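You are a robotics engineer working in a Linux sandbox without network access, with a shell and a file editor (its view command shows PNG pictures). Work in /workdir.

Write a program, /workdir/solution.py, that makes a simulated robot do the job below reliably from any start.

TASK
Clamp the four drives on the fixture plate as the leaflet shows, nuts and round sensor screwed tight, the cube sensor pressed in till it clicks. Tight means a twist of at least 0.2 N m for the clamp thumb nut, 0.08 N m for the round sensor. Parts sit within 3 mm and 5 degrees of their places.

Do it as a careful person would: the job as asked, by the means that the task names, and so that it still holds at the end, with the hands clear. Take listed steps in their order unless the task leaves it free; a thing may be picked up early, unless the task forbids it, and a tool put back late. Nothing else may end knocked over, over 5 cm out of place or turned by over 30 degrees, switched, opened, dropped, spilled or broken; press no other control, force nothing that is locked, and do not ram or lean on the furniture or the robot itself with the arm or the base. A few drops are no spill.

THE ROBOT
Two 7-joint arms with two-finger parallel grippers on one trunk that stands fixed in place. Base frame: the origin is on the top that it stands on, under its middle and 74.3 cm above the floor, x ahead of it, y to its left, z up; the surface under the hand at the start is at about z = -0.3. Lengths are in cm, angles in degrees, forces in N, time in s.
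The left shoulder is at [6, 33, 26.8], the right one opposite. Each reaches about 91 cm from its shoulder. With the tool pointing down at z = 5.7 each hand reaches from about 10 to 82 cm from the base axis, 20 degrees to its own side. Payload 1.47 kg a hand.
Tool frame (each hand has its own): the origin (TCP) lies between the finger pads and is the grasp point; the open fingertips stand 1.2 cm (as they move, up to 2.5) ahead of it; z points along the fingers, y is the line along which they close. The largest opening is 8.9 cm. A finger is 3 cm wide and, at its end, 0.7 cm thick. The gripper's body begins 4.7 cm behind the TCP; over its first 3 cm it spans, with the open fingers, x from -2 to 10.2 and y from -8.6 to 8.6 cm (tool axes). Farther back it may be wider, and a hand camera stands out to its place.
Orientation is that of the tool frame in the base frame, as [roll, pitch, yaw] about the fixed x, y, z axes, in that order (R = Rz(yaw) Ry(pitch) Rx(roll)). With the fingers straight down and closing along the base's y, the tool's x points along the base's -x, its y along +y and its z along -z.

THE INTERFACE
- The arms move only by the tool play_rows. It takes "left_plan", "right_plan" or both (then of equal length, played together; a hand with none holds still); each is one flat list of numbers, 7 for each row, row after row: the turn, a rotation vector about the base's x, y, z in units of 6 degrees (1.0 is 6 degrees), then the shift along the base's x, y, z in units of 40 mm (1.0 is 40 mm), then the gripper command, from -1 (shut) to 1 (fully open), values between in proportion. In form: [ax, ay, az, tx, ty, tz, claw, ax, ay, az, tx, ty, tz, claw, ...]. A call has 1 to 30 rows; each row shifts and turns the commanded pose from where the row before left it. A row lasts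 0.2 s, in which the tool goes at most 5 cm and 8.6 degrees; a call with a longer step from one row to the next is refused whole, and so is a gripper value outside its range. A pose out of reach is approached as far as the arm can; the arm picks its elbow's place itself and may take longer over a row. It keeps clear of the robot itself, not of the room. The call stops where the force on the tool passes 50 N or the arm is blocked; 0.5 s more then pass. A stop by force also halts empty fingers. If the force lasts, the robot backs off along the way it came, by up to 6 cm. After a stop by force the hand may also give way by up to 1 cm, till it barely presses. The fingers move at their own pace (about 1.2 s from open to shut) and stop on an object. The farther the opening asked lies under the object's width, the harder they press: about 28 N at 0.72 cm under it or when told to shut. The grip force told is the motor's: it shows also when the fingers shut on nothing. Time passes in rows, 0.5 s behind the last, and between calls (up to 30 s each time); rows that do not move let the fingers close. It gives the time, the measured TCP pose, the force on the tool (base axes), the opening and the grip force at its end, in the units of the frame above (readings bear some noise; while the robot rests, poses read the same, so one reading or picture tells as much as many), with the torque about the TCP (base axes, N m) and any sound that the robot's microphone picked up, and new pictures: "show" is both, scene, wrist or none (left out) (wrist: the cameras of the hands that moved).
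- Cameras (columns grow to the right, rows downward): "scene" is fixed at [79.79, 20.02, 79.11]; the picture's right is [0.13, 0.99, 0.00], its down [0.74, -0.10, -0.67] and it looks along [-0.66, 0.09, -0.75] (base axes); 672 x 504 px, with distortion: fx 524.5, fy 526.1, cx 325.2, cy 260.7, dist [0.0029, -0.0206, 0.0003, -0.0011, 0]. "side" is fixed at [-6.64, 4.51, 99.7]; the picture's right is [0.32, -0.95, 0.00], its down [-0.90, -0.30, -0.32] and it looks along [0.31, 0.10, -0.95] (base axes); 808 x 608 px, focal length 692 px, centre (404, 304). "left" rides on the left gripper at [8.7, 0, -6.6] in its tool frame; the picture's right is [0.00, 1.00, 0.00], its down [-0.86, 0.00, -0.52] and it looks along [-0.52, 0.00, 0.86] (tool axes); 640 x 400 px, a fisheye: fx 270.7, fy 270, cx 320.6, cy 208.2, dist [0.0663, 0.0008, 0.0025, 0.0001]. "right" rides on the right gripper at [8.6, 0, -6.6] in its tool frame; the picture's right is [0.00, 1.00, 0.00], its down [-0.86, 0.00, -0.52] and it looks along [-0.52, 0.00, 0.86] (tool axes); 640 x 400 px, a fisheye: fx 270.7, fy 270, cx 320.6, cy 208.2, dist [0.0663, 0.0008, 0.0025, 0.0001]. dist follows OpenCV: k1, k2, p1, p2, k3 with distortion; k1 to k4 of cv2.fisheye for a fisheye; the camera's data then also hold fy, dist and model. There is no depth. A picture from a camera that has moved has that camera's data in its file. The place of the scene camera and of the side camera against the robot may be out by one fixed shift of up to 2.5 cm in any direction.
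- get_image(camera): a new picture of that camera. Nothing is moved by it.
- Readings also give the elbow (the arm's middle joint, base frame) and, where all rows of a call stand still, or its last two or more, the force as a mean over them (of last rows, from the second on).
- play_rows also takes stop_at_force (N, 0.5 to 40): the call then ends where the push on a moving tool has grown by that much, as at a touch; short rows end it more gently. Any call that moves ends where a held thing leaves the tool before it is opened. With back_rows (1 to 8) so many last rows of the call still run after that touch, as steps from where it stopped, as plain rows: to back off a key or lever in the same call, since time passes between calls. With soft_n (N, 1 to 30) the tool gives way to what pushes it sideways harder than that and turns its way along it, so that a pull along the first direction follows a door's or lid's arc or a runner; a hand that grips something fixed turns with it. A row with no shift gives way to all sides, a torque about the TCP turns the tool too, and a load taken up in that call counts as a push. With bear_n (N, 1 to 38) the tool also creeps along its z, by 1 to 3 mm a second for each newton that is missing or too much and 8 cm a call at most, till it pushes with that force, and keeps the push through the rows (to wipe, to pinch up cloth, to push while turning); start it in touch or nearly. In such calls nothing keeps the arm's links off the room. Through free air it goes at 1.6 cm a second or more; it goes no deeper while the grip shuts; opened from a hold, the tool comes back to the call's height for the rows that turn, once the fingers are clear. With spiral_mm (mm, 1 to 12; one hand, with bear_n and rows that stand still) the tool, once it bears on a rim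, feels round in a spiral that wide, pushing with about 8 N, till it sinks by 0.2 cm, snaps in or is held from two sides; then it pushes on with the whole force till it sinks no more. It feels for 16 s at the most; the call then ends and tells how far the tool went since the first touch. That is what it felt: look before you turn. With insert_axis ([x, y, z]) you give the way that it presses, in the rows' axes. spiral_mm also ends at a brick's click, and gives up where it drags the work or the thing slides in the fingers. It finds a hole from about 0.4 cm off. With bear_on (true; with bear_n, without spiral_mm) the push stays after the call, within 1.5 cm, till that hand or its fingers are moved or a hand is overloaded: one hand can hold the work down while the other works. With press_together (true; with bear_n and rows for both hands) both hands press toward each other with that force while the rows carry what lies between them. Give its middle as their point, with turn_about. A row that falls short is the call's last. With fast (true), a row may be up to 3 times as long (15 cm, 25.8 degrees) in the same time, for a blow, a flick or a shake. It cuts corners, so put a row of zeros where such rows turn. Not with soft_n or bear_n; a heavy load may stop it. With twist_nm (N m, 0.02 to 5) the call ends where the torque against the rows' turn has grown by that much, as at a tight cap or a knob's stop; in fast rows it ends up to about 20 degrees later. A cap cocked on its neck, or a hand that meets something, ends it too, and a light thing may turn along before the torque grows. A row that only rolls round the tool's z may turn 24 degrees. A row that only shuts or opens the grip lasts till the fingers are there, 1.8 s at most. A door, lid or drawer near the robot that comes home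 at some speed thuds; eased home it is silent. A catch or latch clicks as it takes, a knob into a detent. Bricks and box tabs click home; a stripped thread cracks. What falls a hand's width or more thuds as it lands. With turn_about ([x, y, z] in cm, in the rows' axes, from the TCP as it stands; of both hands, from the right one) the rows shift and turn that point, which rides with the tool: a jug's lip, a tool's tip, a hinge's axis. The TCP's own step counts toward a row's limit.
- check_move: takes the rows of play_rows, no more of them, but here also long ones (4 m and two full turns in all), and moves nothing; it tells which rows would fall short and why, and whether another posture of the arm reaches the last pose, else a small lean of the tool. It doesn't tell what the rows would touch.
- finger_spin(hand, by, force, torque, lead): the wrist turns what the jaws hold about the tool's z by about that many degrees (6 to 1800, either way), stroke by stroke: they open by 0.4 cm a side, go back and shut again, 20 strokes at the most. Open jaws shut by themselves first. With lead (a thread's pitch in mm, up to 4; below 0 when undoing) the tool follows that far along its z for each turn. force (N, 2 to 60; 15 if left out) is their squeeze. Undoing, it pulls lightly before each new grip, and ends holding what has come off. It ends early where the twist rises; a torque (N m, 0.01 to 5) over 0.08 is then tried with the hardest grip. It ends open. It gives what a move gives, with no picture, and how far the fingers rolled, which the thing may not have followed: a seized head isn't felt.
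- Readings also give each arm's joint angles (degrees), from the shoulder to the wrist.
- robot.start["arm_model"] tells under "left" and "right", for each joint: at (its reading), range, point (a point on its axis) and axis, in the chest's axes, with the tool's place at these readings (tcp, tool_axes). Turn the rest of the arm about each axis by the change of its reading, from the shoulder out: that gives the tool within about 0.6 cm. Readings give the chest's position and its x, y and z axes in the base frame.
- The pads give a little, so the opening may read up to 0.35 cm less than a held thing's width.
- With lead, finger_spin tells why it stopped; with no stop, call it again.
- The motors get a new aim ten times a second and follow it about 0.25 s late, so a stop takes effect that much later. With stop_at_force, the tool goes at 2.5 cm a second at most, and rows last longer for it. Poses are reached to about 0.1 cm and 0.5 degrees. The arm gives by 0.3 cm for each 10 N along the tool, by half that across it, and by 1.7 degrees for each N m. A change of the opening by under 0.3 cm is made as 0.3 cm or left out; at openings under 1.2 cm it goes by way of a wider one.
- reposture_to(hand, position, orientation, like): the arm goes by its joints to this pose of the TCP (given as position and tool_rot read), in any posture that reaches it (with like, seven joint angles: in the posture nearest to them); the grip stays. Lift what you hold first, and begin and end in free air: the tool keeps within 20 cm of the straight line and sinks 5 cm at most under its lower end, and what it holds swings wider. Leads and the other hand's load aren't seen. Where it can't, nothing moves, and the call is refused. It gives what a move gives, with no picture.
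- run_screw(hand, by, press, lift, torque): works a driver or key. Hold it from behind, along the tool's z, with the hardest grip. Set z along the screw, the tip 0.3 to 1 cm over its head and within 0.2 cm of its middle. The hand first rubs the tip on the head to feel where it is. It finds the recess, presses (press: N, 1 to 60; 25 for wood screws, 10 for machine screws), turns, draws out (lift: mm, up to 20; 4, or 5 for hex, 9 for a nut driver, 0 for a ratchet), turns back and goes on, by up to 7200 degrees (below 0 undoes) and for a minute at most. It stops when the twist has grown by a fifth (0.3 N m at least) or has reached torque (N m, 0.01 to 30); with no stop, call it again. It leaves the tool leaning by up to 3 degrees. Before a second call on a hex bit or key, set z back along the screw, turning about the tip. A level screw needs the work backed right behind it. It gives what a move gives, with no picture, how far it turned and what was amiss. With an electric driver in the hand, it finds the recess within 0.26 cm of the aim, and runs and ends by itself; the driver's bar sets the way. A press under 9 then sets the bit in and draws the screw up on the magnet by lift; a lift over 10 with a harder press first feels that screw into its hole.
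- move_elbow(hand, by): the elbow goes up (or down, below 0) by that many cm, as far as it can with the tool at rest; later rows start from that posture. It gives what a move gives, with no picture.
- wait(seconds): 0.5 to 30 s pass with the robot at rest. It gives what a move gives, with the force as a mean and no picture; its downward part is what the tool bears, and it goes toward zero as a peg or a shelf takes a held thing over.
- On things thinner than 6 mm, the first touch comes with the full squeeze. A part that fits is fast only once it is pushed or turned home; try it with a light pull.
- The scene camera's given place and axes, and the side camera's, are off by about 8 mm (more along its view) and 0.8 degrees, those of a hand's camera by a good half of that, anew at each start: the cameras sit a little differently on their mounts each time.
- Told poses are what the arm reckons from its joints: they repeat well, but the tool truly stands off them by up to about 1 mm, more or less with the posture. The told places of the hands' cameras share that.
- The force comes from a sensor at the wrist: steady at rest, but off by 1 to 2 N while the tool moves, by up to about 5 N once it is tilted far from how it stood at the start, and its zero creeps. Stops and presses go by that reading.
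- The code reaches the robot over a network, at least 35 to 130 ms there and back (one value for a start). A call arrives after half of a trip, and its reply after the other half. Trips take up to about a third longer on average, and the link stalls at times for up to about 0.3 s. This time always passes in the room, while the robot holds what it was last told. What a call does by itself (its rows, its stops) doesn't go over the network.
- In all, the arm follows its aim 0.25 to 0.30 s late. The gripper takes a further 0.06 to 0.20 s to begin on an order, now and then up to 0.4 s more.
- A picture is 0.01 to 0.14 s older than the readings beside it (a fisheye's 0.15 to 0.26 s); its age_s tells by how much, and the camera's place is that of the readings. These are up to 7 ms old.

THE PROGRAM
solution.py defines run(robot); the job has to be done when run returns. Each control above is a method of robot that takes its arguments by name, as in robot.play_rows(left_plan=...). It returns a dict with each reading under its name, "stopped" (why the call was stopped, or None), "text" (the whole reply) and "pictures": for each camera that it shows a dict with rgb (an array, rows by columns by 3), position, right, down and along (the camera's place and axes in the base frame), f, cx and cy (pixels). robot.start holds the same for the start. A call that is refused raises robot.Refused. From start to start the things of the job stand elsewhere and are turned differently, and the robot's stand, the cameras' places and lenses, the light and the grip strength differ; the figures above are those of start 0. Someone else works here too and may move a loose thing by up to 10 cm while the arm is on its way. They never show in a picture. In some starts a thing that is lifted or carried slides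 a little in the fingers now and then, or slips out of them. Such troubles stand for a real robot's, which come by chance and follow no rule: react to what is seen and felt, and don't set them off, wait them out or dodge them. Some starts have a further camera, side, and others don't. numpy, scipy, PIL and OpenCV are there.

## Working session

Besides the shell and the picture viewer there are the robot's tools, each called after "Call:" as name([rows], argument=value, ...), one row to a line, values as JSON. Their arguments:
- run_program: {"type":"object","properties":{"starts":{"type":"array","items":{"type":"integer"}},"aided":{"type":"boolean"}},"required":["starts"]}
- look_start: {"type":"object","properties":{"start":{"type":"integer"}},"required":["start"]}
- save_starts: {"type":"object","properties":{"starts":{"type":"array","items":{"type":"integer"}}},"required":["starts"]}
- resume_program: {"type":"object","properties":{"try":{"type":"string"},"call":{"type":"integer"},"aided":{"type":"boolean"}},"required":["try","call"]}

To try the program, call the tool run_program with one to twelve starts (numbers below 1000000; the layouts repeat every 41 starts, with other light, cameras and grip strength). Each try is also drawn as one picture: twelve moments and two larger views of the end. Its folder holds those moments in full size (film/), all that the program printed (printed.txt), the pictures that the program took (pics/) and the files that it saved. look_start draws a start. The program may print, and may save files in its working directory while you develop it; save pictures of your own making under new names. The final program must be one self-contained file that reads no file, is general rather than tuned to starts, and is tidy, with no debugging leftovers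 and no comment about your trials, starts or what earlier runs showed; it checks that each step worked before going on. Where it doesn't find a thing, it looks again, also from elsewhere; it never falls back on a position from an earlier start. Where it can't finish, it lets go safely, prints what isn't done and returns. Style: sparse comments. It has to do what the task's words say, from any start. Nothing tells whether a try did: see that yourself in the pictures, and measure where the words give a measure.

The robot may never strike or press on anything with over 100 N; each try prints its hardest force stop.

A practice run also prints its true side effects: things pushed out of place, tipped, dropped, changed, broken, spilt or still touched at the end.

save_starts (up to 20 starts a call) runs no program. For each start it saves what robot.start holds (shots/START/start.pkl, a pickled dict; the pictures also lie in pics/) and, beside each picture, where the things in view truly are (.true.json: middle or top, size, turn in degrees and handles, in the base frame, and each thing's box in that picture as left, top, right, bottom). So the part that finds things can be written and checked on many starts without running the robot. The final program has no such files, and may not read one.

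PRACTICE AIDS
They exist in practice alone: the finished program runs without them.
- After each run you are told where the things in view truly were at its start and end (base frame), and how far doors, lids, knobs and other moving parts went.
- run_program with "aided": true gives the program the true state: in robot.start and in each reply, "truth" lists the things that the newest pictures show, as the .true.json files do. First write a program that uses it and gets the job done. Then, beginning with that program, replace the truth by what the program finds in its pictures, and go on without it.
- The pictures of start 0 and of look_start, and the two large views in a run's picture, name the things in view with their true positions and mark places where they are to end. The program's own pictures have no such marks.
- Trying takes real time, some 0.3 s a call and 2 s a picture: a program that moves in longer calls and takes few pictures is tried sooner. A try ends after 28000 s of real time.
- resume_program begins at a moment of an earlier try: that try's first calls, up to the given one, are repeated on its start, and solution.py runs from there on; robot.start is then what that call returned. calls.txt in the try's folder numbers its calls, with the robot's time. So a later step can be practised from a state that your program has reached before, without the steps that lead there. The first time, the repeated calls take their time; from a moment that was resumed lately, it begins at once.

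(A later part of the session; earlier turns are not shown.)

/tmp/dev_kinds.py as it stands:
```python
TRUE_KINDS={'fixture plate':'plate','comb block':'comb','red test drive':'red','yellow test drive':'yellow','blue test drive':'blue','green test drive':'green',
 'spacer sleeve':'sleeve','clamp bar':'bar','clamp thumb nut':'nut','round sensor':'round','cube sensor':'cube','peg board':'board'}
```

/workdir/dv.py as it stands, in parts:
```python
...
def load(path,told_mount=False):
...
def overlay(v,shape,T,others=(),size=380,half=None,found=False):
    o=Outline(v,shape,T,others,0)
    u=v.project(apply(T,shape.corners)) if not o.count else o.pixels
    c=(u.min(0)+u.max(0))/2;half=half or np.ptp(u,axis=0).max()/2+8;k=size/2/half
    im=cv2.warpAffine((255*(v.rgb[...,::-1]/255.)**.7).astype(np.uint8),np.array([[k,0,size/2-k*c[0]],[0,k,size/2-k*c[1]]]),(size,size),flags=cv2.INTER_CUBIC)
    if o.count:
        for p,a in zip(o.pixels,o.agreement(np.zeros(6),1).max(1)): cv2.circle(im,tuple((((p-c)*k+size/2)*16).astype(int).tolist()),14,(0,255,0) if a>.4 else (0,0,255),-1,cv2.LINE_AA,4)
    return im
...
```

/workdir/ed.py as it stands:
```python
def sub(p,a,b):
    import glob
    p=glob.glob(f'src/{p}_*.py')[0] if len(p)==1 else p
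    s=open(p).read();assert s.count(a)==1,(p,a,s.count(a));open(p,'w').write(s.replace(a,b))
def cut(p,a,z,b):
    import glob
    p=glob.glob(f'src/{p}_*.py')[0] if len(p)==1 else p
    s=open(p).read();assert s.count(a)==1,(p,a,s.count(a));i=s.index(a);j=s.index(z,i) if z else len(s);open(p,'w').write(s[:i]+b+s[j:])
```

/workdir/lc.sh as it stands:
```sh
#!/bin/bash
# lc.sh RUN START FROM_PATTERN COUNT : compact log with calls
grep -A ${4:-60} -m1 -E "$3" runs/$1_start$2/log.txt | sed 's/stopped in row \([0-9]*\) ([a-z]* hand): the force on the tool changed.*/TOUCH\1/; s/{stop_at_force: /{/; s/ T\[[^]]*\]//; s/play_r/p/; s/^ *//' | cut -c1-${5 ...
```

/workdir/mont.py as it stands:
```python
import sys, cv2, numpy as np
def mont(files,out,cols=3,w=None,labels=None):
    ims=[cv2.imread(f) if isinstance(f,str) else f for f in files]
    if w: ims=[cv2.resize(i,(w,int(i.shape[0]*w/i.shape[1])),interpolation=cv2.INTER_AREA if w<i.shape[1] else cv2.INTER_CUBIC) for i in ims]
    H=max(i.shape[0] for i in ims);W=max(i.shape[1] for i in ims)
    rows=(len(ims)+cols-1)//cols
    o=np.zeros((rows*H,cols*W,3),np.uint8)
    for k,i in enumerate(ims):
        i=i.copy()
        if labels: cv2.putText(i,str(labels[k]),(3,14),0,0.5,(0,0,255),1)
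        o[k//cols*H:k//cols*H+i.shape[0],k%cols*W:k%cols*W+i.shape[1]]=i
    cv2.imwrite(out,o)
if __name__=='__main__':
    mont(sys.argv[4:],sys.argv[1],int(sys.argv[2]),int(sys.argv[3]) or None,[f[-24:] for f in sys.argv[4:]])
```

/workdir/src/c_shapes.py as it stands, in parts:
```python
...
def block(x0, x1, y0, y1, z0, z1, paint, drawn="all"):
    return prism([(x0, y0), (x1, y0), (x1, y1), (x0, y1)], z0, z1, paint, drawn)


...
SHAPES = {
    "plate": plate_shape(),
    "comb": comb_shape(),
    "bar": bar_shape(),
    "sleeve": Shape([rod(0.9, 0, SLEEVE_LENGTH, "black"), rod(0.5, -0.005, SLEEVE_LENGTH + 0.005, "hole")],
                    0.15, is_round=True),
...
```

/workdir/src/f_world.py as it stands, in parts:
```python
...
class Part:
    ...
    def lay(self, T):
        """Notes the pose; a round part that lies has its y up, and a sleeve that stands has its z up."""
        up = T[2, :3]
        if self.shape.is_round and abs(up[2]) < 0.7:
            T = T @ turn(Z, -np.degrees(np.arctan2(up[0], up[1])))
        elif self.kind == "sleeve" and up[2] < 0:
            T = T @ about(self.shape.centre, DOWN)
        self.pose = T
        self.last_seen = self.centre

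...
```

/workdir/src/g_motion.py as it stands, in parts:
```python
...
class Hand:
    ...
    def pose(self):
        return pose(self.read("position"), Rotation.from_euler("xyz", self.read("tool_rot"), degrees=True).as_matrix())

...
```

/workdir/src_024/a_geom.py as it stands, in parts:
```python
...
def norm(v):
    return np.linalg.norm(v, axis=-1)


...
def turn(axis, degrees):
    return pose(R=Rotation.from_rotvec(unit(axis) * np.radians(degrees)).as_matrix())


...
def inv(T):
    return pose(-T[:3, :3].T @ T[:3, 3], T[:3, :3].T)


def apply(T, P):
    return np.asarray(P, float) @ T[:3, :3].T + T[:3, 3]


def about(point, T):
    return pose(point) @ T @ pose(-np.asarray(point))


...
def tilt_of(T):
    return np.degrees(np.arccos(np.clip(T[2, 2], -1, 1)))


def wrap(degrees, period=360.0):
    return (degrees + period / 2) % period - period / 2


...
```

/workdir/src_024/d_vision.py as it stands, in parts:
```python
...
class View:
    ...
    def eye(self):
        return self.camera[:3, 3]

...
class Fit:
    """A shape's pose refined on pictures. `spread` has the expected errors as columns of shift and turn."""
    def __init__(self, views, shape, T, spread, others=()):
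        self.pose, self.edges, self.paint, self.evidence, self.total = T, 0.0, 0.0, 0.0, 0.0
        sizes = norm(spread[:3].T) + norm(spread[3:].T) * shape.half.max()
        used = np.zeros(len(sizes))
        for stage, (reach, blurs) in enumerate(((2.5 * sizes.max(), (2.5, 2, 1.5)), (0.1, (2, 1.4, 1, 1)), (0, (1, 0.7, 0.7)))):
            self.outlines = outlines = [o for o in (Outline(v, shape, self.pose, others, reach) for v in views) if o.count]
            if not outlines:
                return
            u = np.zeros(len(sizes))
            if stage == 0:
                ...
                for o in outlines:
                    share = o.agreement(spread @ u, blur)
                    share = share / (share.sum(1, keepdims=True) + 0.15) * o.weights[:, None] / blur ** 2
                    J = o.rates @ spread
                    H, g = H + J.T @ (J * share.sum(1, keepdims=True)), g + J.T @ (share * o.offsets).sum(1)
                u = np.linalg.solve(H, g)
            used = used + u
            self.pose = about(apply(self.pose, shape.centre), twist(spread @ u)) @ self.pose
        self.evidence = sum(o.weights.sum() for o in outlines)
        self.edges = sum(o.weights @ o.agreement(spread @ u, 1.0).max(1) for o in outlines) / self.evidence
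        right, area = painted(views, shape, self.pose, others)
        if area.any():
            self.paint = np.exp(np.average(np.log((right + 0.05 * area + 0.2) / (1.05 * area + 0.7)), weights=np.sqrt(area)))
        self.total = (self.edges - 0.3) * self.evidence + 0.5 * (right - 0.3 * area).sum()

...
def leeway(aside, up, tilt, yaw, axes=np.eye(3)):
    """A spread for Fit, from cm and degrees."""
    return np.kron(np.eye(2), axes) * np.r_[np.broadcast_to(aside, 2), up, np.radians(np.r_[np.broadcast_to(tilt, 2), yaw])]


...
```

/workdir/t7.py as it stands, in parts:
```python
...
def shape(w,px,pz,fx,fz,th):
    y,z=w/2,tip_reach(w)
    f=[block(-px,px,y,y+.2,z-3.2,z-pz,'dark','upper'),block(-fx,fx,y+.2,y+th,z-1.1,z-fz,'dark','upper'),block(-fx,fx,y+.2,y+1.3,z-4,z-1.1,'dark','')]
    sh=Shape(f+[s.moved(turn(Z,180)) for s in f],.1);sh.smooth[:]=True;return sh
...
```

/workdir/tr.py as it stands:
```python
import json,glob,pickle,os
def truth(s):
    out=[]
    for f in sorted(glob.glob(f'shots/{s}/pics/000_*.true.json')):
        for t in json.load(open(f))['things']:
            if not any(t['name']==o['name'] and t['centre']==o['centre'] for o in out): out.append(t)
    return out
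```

```bash
cd /workdir && ./lc.sh 029 27 "load v62" 62 190 | cut -c1-190 | grep -v "p1 {8}\|{10}"; grep -h "load v" runs/02[4-9]*/log.txt | awk '{print $NF}' | sed 's/.*\///' | sort -n | uniq -c
```

```text
load v62 close e0.66 n50 wide e0.68  by [-0.02  0.03  0.  ] 0.2 off[ 0.11  0.29 -0.21] yaw0.6 tilt0.2/4
fit v62 fixture plate 2 0.12 e0.59 p0.95 s0.56 n1029 moved [-0.01  0.01  0.01] off[-0.02 -0.07 -0.  ] yaw0.5 tilt0.0/0
offer [14.05 19.27  8.7 ]
#410 757.9 l p12 {4} p[14.01,19.36,10.4] r[-180.0,-14.8,78.0] F[-0.3,0.0,0.5] w0.68/28.0  TOUCH6
#413 761.2 l p10 {4} p[14.09,19.26,10.43] r[179.9,-15.2,78.0] F[-0.3,0.1,0.5] w0.68/28.0  TOUCH4
#416 764.8 l p10 {7} p[14.01,19.2,10.42] r[179.9,-15.2,78.0] F[-0.4,-0.1,0.8] w0.68/28.1  TOUCH4
#419 768.3 l p10 {7} p[13.9,19.25,10.41] r[179.9,-15.2,78.0] F[-0.1,-0.3,0.3] w0.68/28.0  TOUCH4
#422 771.9 l p10 {7} p[14.05,19.27,10.39] r[179.9,-15.2,78.0] F[-0.6,-0.2,0.9] w0.68/28.0  TOUCH4
#425 775.6 l p10 {7} p[14.06,19.38,10.35] r[180.0,-15.1,78.0] F[-0.3,-0.4,0.0] w0.72/27.7  TOUCH5
#428 779.3 l p10 {7} p[14.2,19.4,10.3] r[180.0,-15.1,78.0] F[-0.4,0.1,0.7] w0.72/27.1  TOUCH5
#431 782.8 l p10 {7} p[14.1,19.57,10.23] r[180.0,-15.2,78.0] F[-0.1,-0.1,-0.6] w0.72/28.0  TOUCH5
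#432 784.0 l p6 {9} p[14.1,19.5,10.18] r[179.9,-15.0,77.9] F[-0.2,-0.3,-0.4] w0.72/27.9  TOUCH3
#433 785.9 l p6 {12} p[14.11,19.36,8.66] r[-180.0,-14.7,78.1] F[-0.9,-4.3,4.0] w0.68/28.1  
offered [ 0.06  0.09 -0.04]
#434 788.3 l p1  p[14.11,19.36,8.65] r[-180.0,-14.7,78.1] F[-0.3,-0.3,0.2] w1.32/0.1  
#435 790.7 l p9 {8} p[14.09,19.56,12.45] r[179.8,-15.2,78.1] F[-0.4,-0.3,-0.1] w1.32/0.0  
fit v63 red drive 1 0.1 e0.77 p0.99 s0.76 n83 moved [-0.02 -0.01  0.01] off[ 0.14  0.69 -0.33] yaw0.4 tilt0.8/14
#438 793.1 l p2  p[14.1,19.54,15.43] r[179.8,-15.2,78.1] F[-0.5,-0.4,0.6] w1.32/0.0  
DONE red drive [0.02 0.01 0.16]
STEP yellow drive call 438 t 793.1
PLAN yellow drive sweep 0 ('left', 'cost 2.1', 'open 1.35', 'seat', array([16.71, 18.99,  1.06])) 1s
#439 795.0 l p1  p[14.11,19.54,15.42] r[179.8,-15.2,78.1] F[-0.2,-0.4,-0.1] w1.32/0.1  
#440 797.4 l repost  p[22.43,40.36,20.43] r[180.0,-14.8,-166.8] F[-0.1,-0.4,0.0] w1.32/0.2 q[51,-82,-48,152,-38,111,-133] d1 
fit v64 yellow drive 1 0.25 e0.93 p0.93 s0.86 n58 moved [ 0.01  0.03 -0.  ] off[-0.01 -0.02 -0.04] yaw0.2 tilt0.0/0
#444 803.3 l p19 {5.0} p[22.47,40.36,11.04] r[179.9,-14.8,-167.0] F[-0.3,-0.4,0.2] w1.32/0.1  
fit v65 yellow drive 1 0.25 e0.88 p0.95 s0.84 n82 moved [ 0.01 -0.02 -0.  ] off[ 0.01 -0.03 -0.04] yaw0.4 tilt0.0/0
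fit v65 yellow drive 2 0.08 e0.89 p0.95 s0.84 n140 moved [-0.  0. -0.] off[ 0.   -0.03 -0.04] yaw0.4 tilt0.0/0
#447 807.1 l p9 {5.0} p[22.44,40.34,7.07] r[180.0,-14.9,-166.5] F[-0.1,-0.4,0.1] w1.32/0.1  
#448 808.6 l p1  p[22.44,40.34,7.08] r[180.0,-14.9,-166.5] F[-0.3,-0.4,0.1] w0.68/27.9  
#449 810.5 l p6 {38} p[22.39,40.33,9.61] r[179.9,-14.9,-166.5] F[-0.3,-0.5,-0.6] w0.68/28.4  
#450 812.5 l p7  p[22.39,40.31,20.61] r[179.9,-14.9,-166.5] F[-0.2,-0.6,-0.5] w0.68/28.0  
#451 813.9 l repost  p[25.52,36.56,19.53] r[-176.8,-7.1,-170.5] F[-0.2,-0.4,-0.5] w0.68/27.9 q[54,-82,-47,157,-40,100,-133] d1 
#452 817.0 l repost  p[44.64,22.52,44.67] r[-100.9,13.1,-101.4] F[-0.1,-0.3,-0.7] w0.68/28.1 q[38,-58,-22,155,-102,19,-17] d2 
REFUSED reposture_to reposture_to was refused (it found no way there; nothing moved) [  25.  -35.    1.  153. -163.  -59.   96.] [16.8 19.4 20.5]
REFUSED reposture_to reposture_to was refused (it found no way there; nothing moved) [  32.  -46.  -11.  154. -132.  -20.   39.] [32.7  9.2 32.9]
#453 818.7 l repost  p[39.96,13.51,40.98] r[-103.5,2.3,-118.5] F[-0.2,-0.5,-0.5] w0.68/28.1 q[35,-52,-17,154,-116,0,10] d1 
#454 820.1 l repost  p[32.69,9.21,32.95] r[-118.7,-11.3,-129.1] F[-0.5,-0.5,-0.3] w0.68/27.7 q[30,-46,-10,155,-128,-21,35] d4 
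#455 822.1 l repost  p[16.77,19.41,20.5] r[-179.8,-14.8,-101.7] F[-0.2,-0.6,-0.3] w0.68/28.1 q[21,-35,4,153,-161,-60,93] d4 
fit v66 fixture plate 1 0.2 e0.47 p0.95 s0.45 n474 moved [-0.03  0.14  0.  ] off[-0.05  0.06 -0.01] yaw0.2 tilt0.0/0
load v66 close e0.71 n49 wide e0.71  by [-0.01 -0.02 -0.  ] 0.1 off[-0.04  0.11 -0.12] yaw0.4 tilt0.2/0
#459 827.9 l p18 {5.0} p[16.73,19.61,11.64] r[-179.8,-14.9,-101.7] F[-0.3,-0.5,-0.6] w0.68/28.3  
load v67 close e0.80 n49 wide e0.80  by [-0.05  0.01 -0.  ] 0.0 off[ 0.    0.13 -0.06] yaw0.4 tilt0.2/0
fit v67 fixture plate 2 0.12 e0.42 p0.92 s0.38 n1084 moved [0.01 0.04 0.  ] off[-0.04  0.11 -0.01] yaw0.2 tilt0.0/0
offer [16.76 19.55  8.58]
#463 832.4 l p12 {4} p[16.86,19.58,9.92] r[-179.8,-14.9,-101.7] F[-0.4,-0.1,0.3] w0.68/27.1  TOUCH8
#464 833.7 l p6 {9} p[16.9,19.63,9.87] r[-179.8,-14.9,-101.7] F[-0.8,0.2,0.4] w0.68/28.0  TOUCH3
#465 835.0 l p5 {12} p[16.86,19.58,9.79] r[-179.8,-14.8,-101.7] F[-0.5,-0.5,-0.5] w0.68/27.6  TOUCH3
    796 0
    179 1
     32 2
     10 3
     12 4
      3 5
      1 6
      1 9
      9 89
     40 90
     10 91
      7 92
      7 93
      3 94
```

```bash
cd /workdir && cat dv.py; grep -n "DRIVES\|def drive" -A6 src/c_*.py | head -70; grep "load v" runs/02[4-9]*/log.txt | grep "/[3-9]$" | sed 's/runs.//;s/.log.txt//' | cut -c1-150
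```

```text
import sys,pickle,time,glob,os;sys.path.insert(0,'src')
import importlib
globals().update({k:v for k,v in importlib.import_module(sorted(os.path.basename(f)[:-3] for f in glob.glob('src/[a-z]_*.py'))[-1]).__dict__.items() if not k.startswith('__')})
from d_vision import *
from mont import mont
import tr
exec(open('dev_truth.py').read())
np.set_printoptions(linewidth=200,suppress=True,precision=3)
class Rb: start=pickle.load(open('shots/0/start.pkl','rb'))
def load(path,told_mount=False):
    D=pickle.load(open(path+'/views.pkl','rb'));R=dict(Rb.start);W=World();H={h:Hand(Rb,h,R,W) for h in HANDS};H['left'].other=H['right'];H['right'].other=H['left'];V=[]
    pics=[f for f in sorted(glob.glob(path+'/pics/*.png'),key=lambda f:int(os.path.basename(f).split('_')[0])) if not os.path.basename(f).startswith('000_')]
    for i,d in enumerate(D):
        if 'rgb' not in d['pic']: d['pic']['rgb']=cv2.imread(pics[i-len(D)])[...,::-1].copy()
        h=d['hand'];a=H[h]
        for k in HANDS: R[k+'_joint angles']=d['q'][k]
        R[h+'_position']=d['tool'][:3,3];R[h+'_tool_rot']=Rotation.from_matrix(d['tool'][:3,:3]).as_euler('xyz',degrees=True);R[h+'_gripper_width']=d['opening']
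        a.load=d['load'] and Part(d['parts'][d['load']][0],d['load']);a.held=d['held']
        if told_mount: a.mount=d['mount'];a.gains=d.get('gains',a.gains)
        v=View(d['pic'],a);v.d=d;V.append(v)
    for a in H.values(): a.load=None
    return W,H,V
def things(V):
    out=[]
    for v in V:
        for t in v.d['truth'] or []:
            if not any(t['name']==o['name'] and norm(np.subtract(t['centre'],o['centre']))<.3 for o in out): out.append(t)
    return out
def overlay(v,shape,T,others=(),size=380,half=None,found=False):
    o=Outline(v,shape,T,others,0)
    u=v.project(apply(T,shape.corners)) if not o.count else o.pixels
    c=(u.min(0)+u.max(0))/2;half=half or np.ptp(u,axis=0).max()/2+8;k=size/2/half
    im=cv2.warpAffine((255*(v.rgb[...,::-1]/255.)**.7).astype(np.uint8),np.array([[k,0,size/2-k*c[0]],[0,k,size/2-k*c[1]]]),(size,size),flags=cv2.INTER_CUBIC)
    if o.count:
        for p,a in zip(o.pixels,o.agreement(np.zeros(6),1).max(1)): cv2.circle(im,tuple((((p-c)*k+size/2)*16).astype(int).tolist()),14,(0,255,0) if a>.4 else (0,0,255),-1,cv2.LINE_AA,4)
    return im
def loadcal(s):
    W,H,V=load(f'runs/010_start{s}');f=f'runs/010_start{s}/cal.pkl'
    if not os.path.exists(f): c=calibrate(V);pickle.dump((c,{k:(h.mount,h.gains) for k,h in H.items()}),open(f,'wb'))
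    c,m=pickle.load(open(f,'rb'))
    for k,h in H.items(): h.mount,h.gains=m[k]
    return W,H,V,c
def world_at(W,v,skip=None):
    W.parts=[];W.level=v.d['level']
    for n,(k,T) in v.d['parts'].items():
        p=Part(k,n);W.parts.append(p)
        if T is not None and n!=skip: p.lay(T)
    return next((p for p in W.parts if p.name==skip),None)
def state(run,s,tag):
    st=[x for x in pickle.load(open(f'runs/{run}_start{s}/states.pkl','rb')) if x['tag']==tag][0]
    J=Job(Rb);W=J.world;W.level=st['level'];W.leaflets,W.bench,W.clutter,W.bare=st['maps'];W.inland=(ndimage.distance_transform_edt(W.bench)-ndimage.distance_transform_edt(~W.bench))*CELL
    W.parts+=[Part(k,n) for k,n,_,_ in st['parts'][len(W.parts):]]
    for p,(k,n,T,l) in zip(W.parts,st['parts']): p.pose,p.last_seen=T,l
    for a,x in zip(J.steps,st['steps']):
        a.done,a.fastened=x
        if a.done: J.scout.build_in(a)
    return J,W,next(a for a in J.steps if a.part.name==tag)
def tight(W,p,T,g):
    r=[]
    for i,Pt in enumerate(hand_points((g.width,g.opening))):
        Pt=apply(T,Pt);m=(.12,.45)[i]
        r+=[(W.wall_distance(Pt).min()-m,i,'wall'),(W.distance(Pt,W.parts).min()-m+1e-4,i,'clutter'),(W.robot_distance(Pt).min()-.2-m,i,'robot'),(W.berth_distance(Pt).min()-m,i,'berth'),(Pt[:,2].min()-W.level-(0,.7)[i],i,'table')]
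        r+=[(q.distance(Pt).min()-m+1e-3,i,q.name) for q in W.placed([p])]
    return '%.2f %d %s'%min(r)
126:DRIVES = ("red", "yellow", "blue", "green")
127-
128-
129-def plate_shape():
130-    solids = [block(-9, 9, -6.8, 6.8, 0, PLATE_TOP - 0.06, "pale", "top"), rod(1.0, PLATE_TOP, BOSS_TOP, "steel", at=BOSS),
131-              rod(0.25, BOSS_TOP, BOSS_STUD_TOP, "steel", "", BOSS, 8)]
132-    bodies = [((0, 0, RIM_TOP / 2), (9, 6.8, RIM_TOP / 2), False), ((*BOSS, BOSS_TOP / 2), (1, 1, BOSS_TOP / 2), True)]
--
166:def drive_shape(paint):
167-    return Shape([block(-0.34, 0.34, -5, 5, 0, 7, paint), block(-0.348, -0.34, -2.8, 2.8, 1.7, 5, "label", ""),
168-                  block(-0.22, 0.22, 5, 5.008, 0.8, 5.2, "hole", "")], 0.25)
169-
170-
171-SHAPES = {
172-    "plate": plate_shape(),
--
187:    **{colour: drive_shape("brass" if colour == "yellow" else colour) for colour in DRIVES},
188-}
189-# What the two holders come stocked with.
190-STOCK = {
191-    "rack": [(colour, shift(x, 0, RACK_FLOOR)) for colour, x in zip(("yellow", "green", "red", "blue"), SLOTS)],
192-    "board": [("sleeve", shift(*peg, BOARD_TOP)) for peg in PEGS],
193-}
024_start15:  load v13 close e0.39 n54 wide e0.40  by [0. 0. 0.] 0.0 off[ 0.01 -0.03 -0.05] yaw66.8 tilt0.2/3
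024_start15:  load v14 close e0.33 n53 wide e0.34  by [0. 0. 0.] 0.0 off[ 0.05 -0.   -0.05] yaw66.8 tilt0.2/3
024_start15:  load v77 close e0.76 n60 wide e0.77  by [-0.    0.02  0.  ] 0.1 off[ 0.08 -0.16 -0.01] yaw-23.9 tilt0.1/3
024_start16:  load v19 close e0.39 n39 wide e0.38  by [0. 0. 0.] 0.0 off[-0.06  0.03  0.31] yaw66.9 tilt0.1/9
024_start20:  load v78 close e0.30 n210 wide e0.63 SLID by [0.12 0.03 0.66] 4.6 off[-0.05 -0.05  0.04] yaw-0.1 tilt4.8/5
024_start3:  load v99 close e0.58 n52 wide e0.59  by [ 0.01 -0.   -0.  ] 0.1 off[-0.04 -0.01  0.03] yaw-0.3 tilt0.1/4
024_start3:  load v100 close e0.37 n52 wide e0.37  by [0. 0. 0.] 0.0 off[-0.02  0.03  0.02] yaw0.1 tilt0.1/4
024_start6:  load v109 close e0.58 n47 wide e0.77 SLID by [ 0.11 -0.02  0.07] 5.4 off[-0.01 -0.03 -0.02] yaw-0.2 tilt5.4/4
025_start11:  load v13 close e0.42 n62 wide e0.43  by [-0.01 -0.02 -0.  ] 0.1 off[-0.   -0.15  0.07] yaw-88.1 tilt0.3/4
025_start11:  load v14 close e0.40 n62 wide e0.40  by [ 0.02  0.   -0.  ] 0.2 off[-0.   -0.08  0.14] yaw-88.1 tilt0.4/4
025_start11:  load v89 close e0.62 n52 wide e0.64  by [0.05 0.01 0.  ] 0.6 off[-0.03  0.09  0.14] yaw-0.2 tilt0.7/3
025_start11:  load v90 close e0.58 n47 wide e0.75 SLID by [-0.01 -0.05  0.08] 5.9 off[ 0.05 -0.02  0.01] yaw0.3 tilt6.0/3
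025_start12:  load v29 close e0.40 n47 wide e0.41  by [ 0.06  0.01 -0.04] 0.4 off[-0.02 -0.07  0.23] yaw-68.0 tilt0.7/6
025_start21:  load v18 close e0.49 n45 wide e0.49  by [-0.03  0.03 -0.  ] 0.1 off[-0.12 -0.11  0.04] yaw-69.9 tilt0.1/3
025_start21:  load v19 close e0.48 n45 wide e0.48  by [-0.02 -0.01 -0.  ] 0.0 off[-0.15 -0.14  0.05] yaw-69.9 tilt0.1/3
025_start25:  load v18 close e0.54 n57 wide e0.55  by [ 0.03 -0.03 -0.  ] 0.5 off[0.   0.05 0.01] yaw69.1 tilt0.5/3
029_start26:  load v13 close e0.51 n52 wide e0.56 SLID by [-0.09 -0.05  0.11] 1.1 off[ 0.04 -0.13  0.05] yaw90.0 tilt1.3/4
029_start26:  load v14 close e0.51 n47 wide e0.51  by [ 0. -0.  0.] 0.0 off[-0.01 -0.15  0.02] yaw-89.9 tilt0.1/3
029_start26:  load v90 close e0.85 n38 wide e0.86  by [-0.01 -0.03 -0.  ] 0.2 off[-0.06  0.01 -0.05] yaw0.1 tilt0.2/5
029_start27:  load v50 close e0.68 n67 wide e0.72 SLID by [-0.01  0.01  0.3 ] 0.4 off[ 0.02  0.1  -0.05] yaw0.4 tilt0.3/4
029_start27:  load v51 close e0.68 n71 wide e0.68  by [ 0.1  -0.04  0.  ] 0.1 off[ 0.01  0.26 -0.06] yaw0.4 tilt0.2/3
029_start27:  load v52 close e0.75 n72 wide e0.78  by [-0.07  0.01 -0.  ] 0.0 off[ 0.08  0.06 -0.13] yaw0.1 tilt0.1/4
029_start27:  load v53 close e0.72 n72 wide e0.75  by [ 0.01  0.04 -0.  ] 0.0 off[ 0.1   0.03 -0.07] yaw0.1 tilt0.2/4
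029_start27:  load v61 close e0.59 n49 wide e0.63 SLID by [-0.27  0.03  0.26] 0.4 off[ 0.04  0.3  -0.15] yaw-0.1 tilt0.3/5
029_start27:  load v62 close e0.66 n50 wide e0.68  by [-0.02  0.03  0.  ] 0.2 off[ 0.11  0.29 -0.21] yaw0.6 tilt0.2/4
029_start32:  load v18 close e0.36 n51 wide e0.35  by [0. 0. 0.] 0.0 off[-0.01  0.22 -0.01] yaw-23.1 tilt0.1/4
029_start32:  load v19 close e0.34 n50 wide e0.33  by [0. 0. 0.] 0.0 off[-0.05  0.2  -0.07] yaw-23.1 tilt0.1/4
```

```bash
cd /workdir && cat > t51.py <<'E'
from dv import *
W,H,V=load('runs/029_start27',True)
ims=[]
for i in (51,62):
    v=V[i];T=v.tool@V[i].d['held'];ims.append(overlay(v,SHAPES['red'],T,size=500,half=190))
v=V[63];ims.append(overlay(v,SHAPES['red'],v.d['parts']['red drive'][1],size=500,half=190))
cv2.imwrite('v/a.png',np.hstack(ims))
for i in (51,62,63): print([t for t in V[i].d['truth'] if 'red' in t['name']])
E
OMP_NUM_THREADS=1 python3 t51.py
```

```text
[{'name': 'red test drive', 'centre': [14.2, 19.4, 7.6], 'size': [0.7, 10.0, 7.0], 'yaw': -12.0, 'tilt': 3, 'foot_top_z': [3.9, 11.4]}]
[{'name': 'red test drive', 'centre': [14.0, 19.2, 7.7], 'size': [0.7, 10.0, 7.0], 'yaw': -12.0, 'tilt': 4, 'foot_top_z': [3.8, 11.5]}]
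[{'name': 'red test drive', 'centre': [14.0, 18.8, 4.9], 'size': [0.7, 10.0, 7.0], 'yaw': -12.0, 'tilt': 14, 'foot_top_z': [0.3, 9.5]}]
```

View /workdir/v/a.png

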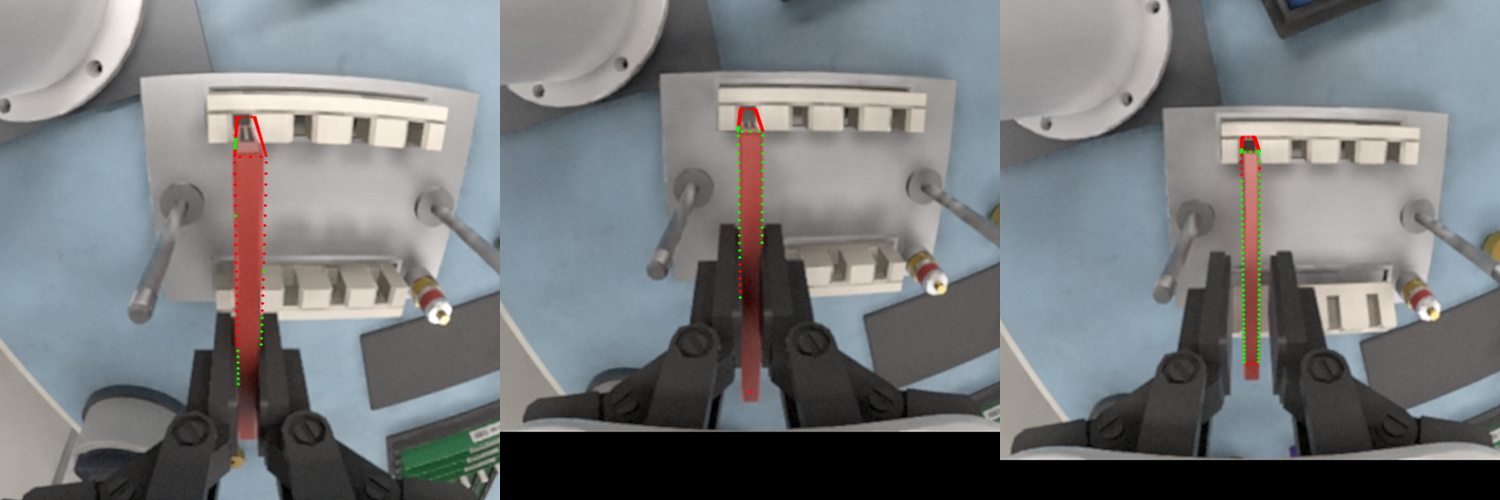

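```bash
cd /workdir && sed -n '1,112p;194,246p' src/c_*.py
```

```text
from b_arm import *  #dev


# ---------------------------------------------------------------- shapes of the parts

class Solid:
    """A convex piece between two polygons with equally many corners."""

    def __init__(self, low, high, paint, drawn="all"):
        self.low, self.high = low, high = np.asarray(low, float), np.asarray(high, float)
        self.paint, self.drawn = paint, drawn
        self.centre = np.r_[low, high].mean(0)
        self.radius = norm(np.r_[low, high] - self.centre).max()
        lid = np.cross(low[1] - low[0], low[2] - low[1])
        normals = unit(np.r_[np.cross(np.roll(low, -1, 0) - low, high - low), [lid, lid]])
        points = np.r_[low, low[:1], high[:1]]
        self.normals = normals * np.sign(((points - self.centre) * normals).sum(1))[:, None]
        self.levels = (self.normals * points).sum(1)

    def moved(self, T):
        return Solid(apply(T, self.low), apply(T, self.high), self.paint, self.drawn)

    def holds(self, P):
        return (P @ self.normals.T <= self.levels).all(1)

    def hides(self, P, eye, margin=0.0):
        sight, away = eye - P, eye - self.centre
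        hidden = (sight @ away) ** 2 > (sight ** 2).sum(1) * (away @ away - (self.radius + 2 * margin) ** 2)
        if not hidden.any():
            return hidden
        room, rate = self.levels + margin - 0.01 - P[hidden] @ self.normals.T, sight[hidden] @ self.normals.T + 1e-9
        enter = np.where(rate < 0, room / rate, 0).max(1, initial=0)
        leave = np.where(rate > 0, room / rate, 1).min(1, initial=1)
        hidden[hidden] = enter < leave
        return hidden

    def edges(self):
        n, N = len(self.low), self.normals
        for i in range(n if self.drawn else 0):
            yield self.high[i], self.high[(i + 1) % n], N[i], N[-1]
            if self.drawn != "top":
                yield self.low[i], self.high[i], N[i], N[(i - 1) % n]
            if self.drawn == "all":
                yield self.low[i], self.low[(i + 1) % n], N[i], N[-2]

    def skin(self, spacing):
        """Scattered points of the surface and their normals."""
        a, b, c, d = self.low, np.roll(self.low, -1, 0), np.roll(self.high, -1, 0), self.high
        triangles = np.concatenate([np.stack(np.broadcast_arrays(*t), 1)
                                    for t in ((a, b, c), (a, c, d), (a, b, a.mean(0)), (c, d, d.mean(0)))])
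        normals = np.r_[self.normals[:-2], self.normals[:-2], np.repeat(self.normals[-2:], len(a), 0)]
        area = np.cumsum(norm(np.cross(triangles[:, 1] - triangles[:, 0], triangles[:, 2] - triangles[:, 0]))) / 2
        index = np.searchsorted(area, np.arange(0, area[-1], spacing ** 2))
        shares = np.random.default_rng(0).dirichlet([1, 1, 1], len(index))
        return np.einsum("nk,nkj->nj", shares, triangles[index]), normals[index]


def prism(outline, z0, z1, paint, drawn="all"):
    outline = np.asarray(outline, float)
    return Solid(*(np.c_[outline, np.full(len(outline), z)] for z in (z0, z1)), paint, drawn)


def block(x0, x1, y0, y1, z0, z1, paint, drawn="all"):
    return prism([(x0, y0), (x1, y0), (x1, y1), (x0, y1)], z0, z1, paint, drawn)


def rod(radius, z0, z1, paint, drawn="all", at=(0, 0), sides=32):
    angles = np.arange(sides) * 2 * np.pi / sides
    return prism(radius * np.c_[np.cos(angles), np.sin(angles)] + at, z0, z1, paint, drawn)


def rail(axis, start, end, profile, paint):
    """A profile drawn out along x (axis 0) or y (axis 1)."""
    return Solid(*(np.insert(np.array(profile, float), axis, v, 1) for v in (start, end)), paint)


class Shape:
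    """Edge and surface samples of a part, and the coarse bodies (centre, half size, round) that bound it."""

    def __init__(self, solids, spacing, bodies=None, is_round=False):
        self.solids, self.spacing, self.is_round = solids, spacing, is_round
        self.corners = np.concatenate([np.r_[s.low, s.high] for s in solids])
        low, high = self.corners.min(0), self.corners.max(0)
        self.centre, self.half = (low + high) / 2, (high - low) / 2
        self.bodies = bodies or [(self.centre, self.half, is_round)]
        rows, paints, skins, skin_paints = [], [], [], []
        for solid in solids:
            others = [s for s in solids if s is not solid]
            for a, b, n1, n2 in solid.edges():
                count = max(1, round(norm(b - a) / spacing))
                P = a + np.outer((np.arange(count) + 0.5) / count, b - a)
                P = P[~self.seam(P, n1, n2, [s for s in others if s.paint == solid.paint])]
                rows += [(*p, *((b - a) / count), *n1, *n2) for p in P]
                paints += [solid.paint] * len(P)
            P, N = solid.skin(1.6 * spacing)
            bare = ~np.any([s.holds(P + 0.004 * N) for s in others] + [np.zeros(len(P), bool)], 0)
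            skins.append(np.c_[P, N][bare])
            skin_paints += [solid.paint] * bare.sum()
        self.points, self.steps, self.n1, self.n2 = np.split(np.array(rows), 4, 1)
        self.smooth = (self.n1 * self.n2).sum(1) > 0.9
        self.skin, self.skin_normals = np.split(np.concatenate(skins), 2, 1)
        self.paints, self.skin_paints = np.array(paints), np.array(skin_paints)

    @staticmethod
    def seam(P, n1, n2, others):
        """Where a face runs on flush into another piece, so that no edge shows."""
        def inside(offset):
            return np.any([s.holds(P + 0.02 * offset) for s in others] + [np.zeros(len(P), bool)], 0)
        return (inside(n1 - n2) | inside(n2 - n1)) & ~inside(n1 + n2)

    def hides(self, P, eye):
        hidden = np.zeros(len(P), bool)
SHAPES.update({f"full {holder}": Shape(SHAPES[holder].solids + [s.moved(T) for kind, T in stock for s in SHAPES[kind].solids], 0.35)
               for holder, stock in STOCK.items()})
BOSS_SHAPE = Shape(SHAPES["plate"].solids[1:3], 0.12)

FULL_OPENING = 8.9


def tip_reach(opening):
    """How far the fingertips stand ahead of the TCP; they swing forward as they close."""
    return np.sqrt(5.5 ** 2 - (opening / 2 - 0.9) ** 2) - 3.07


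def finger_solids(opening):
    y, z = opening / 2, tip_reach(opening)
    finger = [block(-1.5, 1.5, y, y + 0.7, z - 3.8, z, "dark"), block(-1.3, 1.3, y + 0.7, y + 1.35, z - 4.5, z - 1.2, "dark", ""),
              block(-1.9, 1.9, y - 0.3, y + 6, z - 8, z - 3.7, "dark", "")]
    return finger + [s.moved(turn(Z, 180)) for s in finger]


def pads_shape(opening):
    """The fingertips, of which only the silhouette shows."""
    y, z = opening / 2, tip_reach(opening)
    finger = [block(-1.42, 1.42, y, y + 0.2, z - 3.2, z - 0.15, "dark", "upper"),
              block(-1.47, 1.47, y + 0.2, y + 0.7, z - 1.1, z - 0.11, "dark", "upper"),
              block(-1.47, 1.47, y + 0.2, y + 1.3, z - 4, z - 1.1, "dark", "")]
    shape = Shape(finger + [s.moved(turn(Z, 180)) for s in finger], 0.1)
    shape.smooth[:] = True
    return shape


def shell(low, high, spacing):
    """Points on the faces of a box."""
    axes = [np.linspace(a, b, int(np.ceil((b - a) / spacing)) + 1) for a, b in zip(low, high)]
    P = np.stack(np.meshgrid(*axes), -1).reshape(-1, 3)
    return P[(np.isclose(P, low) | np.isclose(P, high)).any(1)]


@functools.lru_cache(None)
def hand_points(openings):
    """Points on the fingers, and on the rest of the hand, in the tool frame."""
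    fingers, links = [], []
    for opening in openings:
        y, z = opening / 2, tip_reach(opening)
        fingers += [shell((-1.45, y, z - 3.8), (1.45, y + 0.7, z - 0.03), 0.7),
                    shell((-1.3, y + 1.35, z - 4.5), (1.3, y + 1.35, z - 1.2), 0.7)]
        links += [shell((-1.5, y + out, z - back), (1.5, y + out, z - back), 0.75)
                  for out, back in ((1.8, 4.5), (2.4, 5.1), (3, 5.7), (3.7, 6), (4.4, 6.3), (5.1, 6.5), (5.1, 7.5))]
    fingers, links = np.concatenate(fingers), np.concatenate(links)
    wrist = shell((-4.3, -5, -16), (3.6, 5, -9), 1.3)
    rest = [links, links * [1, -1, 1], shell((-2.2, -5.3, -8), (2.2, 5.3, -4.7), 1.1),
            wrist[norm(wrist[:, :2]) < 5.6], shell((7, -1.6, -10), (10.5, 1.6, -6), 1.1),
            shell((-5.9, -1.6, -12.2), (-3.5, 1.6, -8.1), 1.2), np.linspace((3.5, 0, -11), (7, 0, -8.5), 5)]
    return np.r_[fingers, fingers * [1, -1, 1]], np.concatenate(rest)
```

```bash
cd /workdir && grep "SLID" runs/02[2-9]*/log.txt | sed 's/runs.//;s/.log.txt//' | while read r l v rest; do echo "$r $v $rest"; done | cut -c1-150 > /tmp/slid.txt; cat > t52.py <<'E'
from dv import *
# true in-hand shift for first load view of each carry
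for path in sorted(glob.glob('runs/02[2459]_start*')):
    D=pickle.load(open(path+'/views.pkl','rb'))
    for i,d in enumerate(D):
        if d['load'] and not D[i-1]['load']:
            k=d['parts'][d['load']][0];sh=SHAPES[k];T=d['tool']@d['held'];m=apply(T,sh.centre)
            c=[t for t in d['truth'] if TRUE_KINDS.get(t['name'])==k]
            if not c: continue
            t=min(c,key=lambda t:norm(m-t['centre']));e=d['tool'][:3,:3].T@(t['centre']-m)
            dt=abs(wrap(t['tilt']-tilt_of(T),180))
            if norm(e)>.24 or dt>2.4: print(path[5:],i,k,e.round(2),'dz%.2f'%(t['centre']-m)[2],'tilt%.0f'%dt,'c',apply(d['held'],sh.centre)[[0,2]].round(1))
E
OMP_NUM_THREADS=1 python3 t52.py; wc -l /tmp/slid.txt
```

```text
022_start3 23 round [-0.15  0.    0.24] dz-0.24 tilt0 c [0.1 1.8]
022_start42 87 cube [-0.13 -0.01  0.16] dz-0.20 tilt4 c [-0.1  2.8]
022_start6 106 blue [ 0.35  0.02 -0.03] dz0.03 tilt5 c [-0.   3.6]
022_start6 111 green [0.02 0.03 0.41] dz-0.37 tilt2 c [1.4 4. ]
024_start14 131 cube [0.07 0.04 0.25] dz-0.25 tilt1 c [-0.6  2.7]
024_start15 13 round [0.06 0.01 0.  ] dz0.05 tilt3 c [0.2 2.6]
024_start20 34 comb [-0.02 -0.01  0.52] dz-0.52 tilt0 c [0. 2.]
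024_start20 49 blue [0.26 0.06 0.64] dz-0.69 tilt1 c [1.4 4. ]
024_start3 23 comb [0.05 0.02 0.39] dz-0.39 tilt0 c [-0.  2.]
024_start3 94 nut [ 0.13 -0.02  0.26] dz-0.26 tilt2 c [-0.1  1.9]
024_start3 99 cube [0.03 0.03 0.02] dz-0.03 tilt4 c [-0.8  2.8]
024_start6 109 cube [ 0.11 -0.01  0.04] dz0.07 tilt4 c [-0.1  2.8]
025_start11 13 round [-0.01  0.06  0.15] dz-0.07 tilt4 c [0.  2.6]
025_start11 33 red [ 0.12 -0.01  0.51] dz-0.50 tilt1 c [1.4 4. ]
025_start11 89 cube [-0.01 -0.02  0.15] dz-0.09 tilt3 c [-0.2  2.9]
025_start12 13 round [ 0.02 -0.03  0.03] dz-0.03 tilt4 c [-1.   1.8]
025_start17 13 round [ 0.   -0.    0.27] dz-0.27 tilt1 c [0.1 2.2]
025_start17 65 red [-0.14 -0.03  0.29] dz-0.33 tilt1 c [-1.4  4. ]
025_start17 70 yellow [-0.25  0.01  0.45] dz-0.51 tilt1 c [-1.3  4. ]
025_start21 18 round [ 0.12 -0.01 -0.06] dz-0.02 tilt3 c [-0.8  2.3]
025_start22 35 comb [ 0.05 -0.05  0.28] dz-0.26 tilt1 c [-0.2  2.3]
025_start22 40 comb [ 0.15 -0.03  0.27] dz-0.30 tilt0 c [0.1 2.4]
025_start22 60 green [-0.18  0.02  0.41] dz-0.45 tilt1 c [-1.4  4.1]
025_start23 23 comb [0.04 0.01 0.38] dz-0.35 tilt1 c [-0.3  2.3]
025_start25 18 round [ 0.05 -0.03  0.05] dz0.02 tilt3 c [-0.   2.5]
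025_start25 38 red [0.2  0.03 0.26] dz-0.33 tilt0 c [1.3 4.1]
025_start9 13 round [ 0.1  -0.07 -0.01] dz0.01 tilt3 c [-0.   1.7]
025_start9 94 cube [ 0.24 -0.03 -0.09] dz0.09 tilt0 c [-0.   1.9]
029_start12 13 round [ 0.16 -0.01  0.01] dz-0.01 tilt3 c [-1.1  1.7]
029_start26 13 round [-0.02  0.07  0.13] dz-0.09 tilt4 c [-0.9  2.5]
029_start27 50 red [-0.11  0.01  0.26] dz-0.26 tilt4 c [2.  3.7]
029_start27 61 red [-0.52  0.06  0.04] dz-0.17 tilt5 c [-0.5  3.8]
029_start27 71 blue [-0.09 -0.02  0.87] dz-0.86 tilt1 c [-0.7  4. ]
029_start29 48 green [0.18 0.02 0.37] dz-0.41 tilt1 c [1.3 4. ]
029_start29 106 cube [0.11 0.02 0.32] dz-0.32 tilt0 c [-0.1  2. ]
029_start31 58 sleeve [ 0.26  0.06 -0.06] dz0.06 tilt0 c [0.1 3.5]
029_start32 18 round [ 0.13 -0.02  0.17] dz0.01 tilt4 c [0.2 2.5]
029_start8 13 round [ 0.19 -0.1   0.19] dz-0.19 tilt1 c [0.1 2. ]
029_start8 18 round [-0.11 -0.13  0.37] dz-0.37 tilt4 c [0.1 1.8]
029_start8 39 comb [ 0.24 -0.04 -0.1 ] dz0.16 tilt1 c [-0.4  2.3]
200 /tmp/slid.txt
```

```bash
cd /workdir && cp -r src src_029 && python3 - <<'E'
from ed import *
sub('dv.py','def load(path,told_mount=False):','def load(path,told_mount=False,only=None):')
sub('dv.py',"        if 'rgb' not in d['pic']:","        if only and not only(i,d,D): V.append(None);continue\n        if 'rgb' not in d['pic']:")
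sub('c',"block(-1.9, 1.9, y - 0.3, y + 6,","block(-1.9, 1.9, y - 0.3 if y > 1 else y + 0.1, y + 6,")
sub('d','''        self.evidence = sum(o.weights.sum() for o in outlines)
        self.edges = sum(o.weights @ o.agreement(spread @ u, 1.0).max(1) for o in outlines) / self.evidence
''','''        weights = np.concatenate([o.weights for o in outlines])
        agreement = np.concatenate([o.agreement(spread @ u, 1.0).max(1) for o in outlines])
        self.evidence, self.edges = weights.sum(), weights @ agreement / weights.sum()
        # The few edges that alone fix the pose in some direction count for more.
        J = np.concatenate([o.rates for o in outlines]) * np.sqrt(weights)[:, None] * np.repeat([1, 1 / shape.half.max()], 3)
        self.grip = np.average(agreement, weights=(J @ np.linalg.inv(J.T @ J + 300 * np.eye(6)) * J).sum(1))
''')
sub('d',"self.pose, self.edges, self.paint, self.evidence, self.total = T, 0.0, 0.0, 0.0, 0.0","self.pose = T\n        self.edges = self.grip = self.paint = self.evidence = self.total = 0.0")
E
cat > t53.py <<'E'
from dv import *
# hypotheses for real slides
def hyp(v,shape,T,sag):
    axes=v.tool[:3,:3];out=[]
    for s in (0,.3,.6,.85):
        for a in (-4.5,0,4.5):
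            A=about(v.tool[:3,3],turn(axes[:,1],a))@pose(s*axes@sag)@T
            out.append((s,a,Fit([v],shape,A,leeway((.06,.03),.08,(.1,.7),.2,axes))))
    return out
for r,i in (('029_start27',50),('029_start27',61),('029_start27',71),('029_start27',66),('022_start6',106),('022_start6',111),('024_start20',49),('025_start17',70),('025_start22',35),('024_start20',78),('024_start3',99),('029_start32',18)):
    W,H,V=load('runs/'+r,True,lambda k,d,D:k==i);v=V[i];d=v.d;k=d['parts'][d['load']][0];sh=SHAPES[k];T=v.tool@d['held']
    t=min([t for t in d['truth'] if TRUE_KINDS.get(t['name'])==k],key=lambda t:norm(apply(T,sh.centre)-t['centre']))
    t0=time.time();hs=hyp(v,sh,T,-v.tool[2,:3]);print(r,i,k,'tilt',t['tilt'],round(time.time()-t0,2))
    c=Fit([v],sh,T,leeway((0.06, 0.03), 0.01, (0.1, 0.4), 0.2, v.tool[:3,:3]))
    for s,a,f in [('c','c',c)]+sorted(hs,key=lambda h:-h[2].grip)[:3]: print('   ',s,a,'g%.2f e%.2f p%.2f t%.1f'%(f.grip,f.edges,f.paint,f.total),(apply(f.pose,sh.centre)-t['centre']).round(2),'%.1f'%tilt_of(f.pose))
E
OMP_NUM_THREADS=1 python3 t53.py
```

```text
029_start27 50 red tilt 4 0.14
    c c g0.46 e0.65 p0.88 t37.3 [0.02 0.08 0.25] 0.2
    0.3 -4.5 g0.60 e0.72 p0.94 t42.5 [-0.01 -0.12 -0.06] 4.4
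    0 -4.5 g0.57 e0.74 p0.94 t44.0 [-0.02 -0.13 -0.01] 3.6
    0.6 -4.5 g0.49 e0.66 p0.92 t37.0 [-0.02 -0.15 -0.3 ] 4.1
029_start27 61 red tilt 5 0.14
    c c g0.44 e0.59 p0.95 t31.9 [0.04 0.34 0.13] 0.3
    0.3 -4.5 g0.63 e0.71 p0.98 t40.7 [-0.03 -0.04 -0.09] 4.5
    0 0 g0.53 e0.59 p0.95 t32.2 [0.04 0.34 0.29] 0.7
    0 -4.5 g0.48 e0.67 p0.98 t37.5 [0.01 0.19 0.09] 4.6
029_start27 71 blue tilt 1 0.13
    c c g0.39 e0.45 p0.60 t15.3 [0.06 0.07 0.87] 0.2
    0.85 0 g0.68 e0.69 p0.70 t33.9 [ 0.03  0.11 -0.07] 1.0
    0.6 4.5 g0.54 e0.58 p0.71 t26.6 [-0.01 -0.12  0.23] 3.8
    0.85 4.5 g0.54 e0.61 p0.71 t28.3 [-0.01 -0.11  0.18] 3.7
029_start27 66 yellow tilt 0 0.13
    c c g0.55 e0.67 p0.78 t35.7 [-0.05  0.11 -0.12] 0.3
    0.3 -4.5 g0.58 e0.65 p0.79 t34.0 [-0.01  0.34 -0.41] 4.0
    0 -4.5 g0.58 e0.66 p0.78 t33.6 [ 0.    0.35 -0.08] 4.2
    0.6 -4.5 g0.57 e0.64 p0.79 t32.8 [ 0.    0.41 -0.5 ] 4.2
022_start6 106 blue tilt 5 0.12
    c c g0.46 e0.65 p0.76 t38.2 [ 0.03  0.33 -0.03] 0.3
    0.3 -4.5 g0.57 e0.66 p0.80 t38.3 [ 0.02  0.43 -0.08] 5.1
    0 0 g0.56 e0.70 p0.77 t42.8 [0.03 0.25 0.14] 1.9
    0 -4.5 g0.54 e0.68 p0.77 t39.6 [ 0.02  0.42 -0.01] 4.2
022_start6 111 green tilt 2 0.12
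    c c g0.50 e0.62 p0.90 t31.5 [-0.07  0.2   0.35] 0.6
    0.3 -4.5 g0.70 e0.74 p0.89 t43.4 [-0.05 -0.07  0.04] 2.4
    0.3 0 g0.67 e0.74 p0.90 t43.0 [-0.06  0.01  0.1 ] 1.4
    0 0 g0.64 e0.73 p0.97 t41.8 [-0.06  0.04  0.15] 0.8
024_start20 49 blue tilt 1 0.13
    c c g0.33 e0.59 p0.82 t26.7 [0.13 0.05 0.66] 0.2
    0.6 0 g0.57 e0.71 p0.91 t40.3 [-0.03  0.04  0.08] 0.6
    0.3 0 g0.53 e0.69 p0.92 t37.4 [-0.    0.04  0.16] 0.4
    0.85 -4.5 g0.53 e0.72 p0.86 t40.4 [-0.13  0.05 -0.02] 2.1
025_start17 70 yellow tilt 1 0.1
    c c g0.59 e0.63 p0.68 t30.2 [0.16 0.02 0.43] 0.4
    0.6 0 g0.81 e0.69 p0.65 t34.5 [ 0.08  0.01 -0.08] 0.7
    0.85 0 g0.80 e0.68 p0.65 t33.6 [ 0.11  0.01 -0.16] 0.3
    0.6 4.5 g0.79 e0.69 p0.68 t34.6 [-0.09 -0.    0.16] 4.7
025_start22 35 comb tilt 1 0.22
    c c g0.50 e0.51 p0.91 t86.1 [ 0.1  -0.05  0.22] 0.8
    0.3 4.5 g0.58 e0.56 p0.92 t98.8 [ 0.09 -0.08  0.13] 0.8
    0 0 g0.58 e0.56 p0.92 t98.4 [ 0.09 -0.08  0.12] 0.6
    0.3 0 g0.58 e0.56 p0.92 t98.8 [ 0.09 -0.09  0.11] 0.6
024_start20 78 bar tilt 5 0.28
    c c g0.26 e0.30 p0.44 t8.3 [-0.15 -0.23  0.68] 0.9
    0.6 4.5 g0.74 e0.75 p0.66 t106.8 [ 0.   -0.06  0.04] 4.8
    0.3 4.5 g0.74 e0.74 p0.66 t106.5 [ 0.   -0.06  0.04] 4.8
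    0 0 g0.44 e0.37 p0.53 t26.6 [-0.07  0.02  0.52] 1.3
024_start3 99 cube tilt 4 0.13
    c c g0.57 e0.58 p0.63 t44.5 [-0.04 -0.01  0.03] 0.1
    0 -4.5 g0.63 e0.57 p0.69 t44.4 [-0.04 -0.22  0.1 ] 4.9
    0.3 -4.5 g0.58 e0.56 p0.63 t43.4 [-0.03 -0.06  0.08] 4.6
    0 0 g0.57 e0.59 p0.63 t44.8 [-0.03  0.02  0.04] 0.2
029_start32 18 round tilt 4 0.18
    c c g0.36 e0.36 p0.39 t4.8 [-0.04  0.14  0.09] 0.1
    0 4.5 g0.38 e0.35 p0.38 t4.6 [-0.05  0.04  0.17] 4.3
    0.3 4.5 g0.37 e0.35 p0.38 t4.1 [-0.05 -0.03 -0.12] 4.1
    0 0 g0.37 e0.35 p0.39 t4.6 [-0.04  0.11  0.01] 0.2
```

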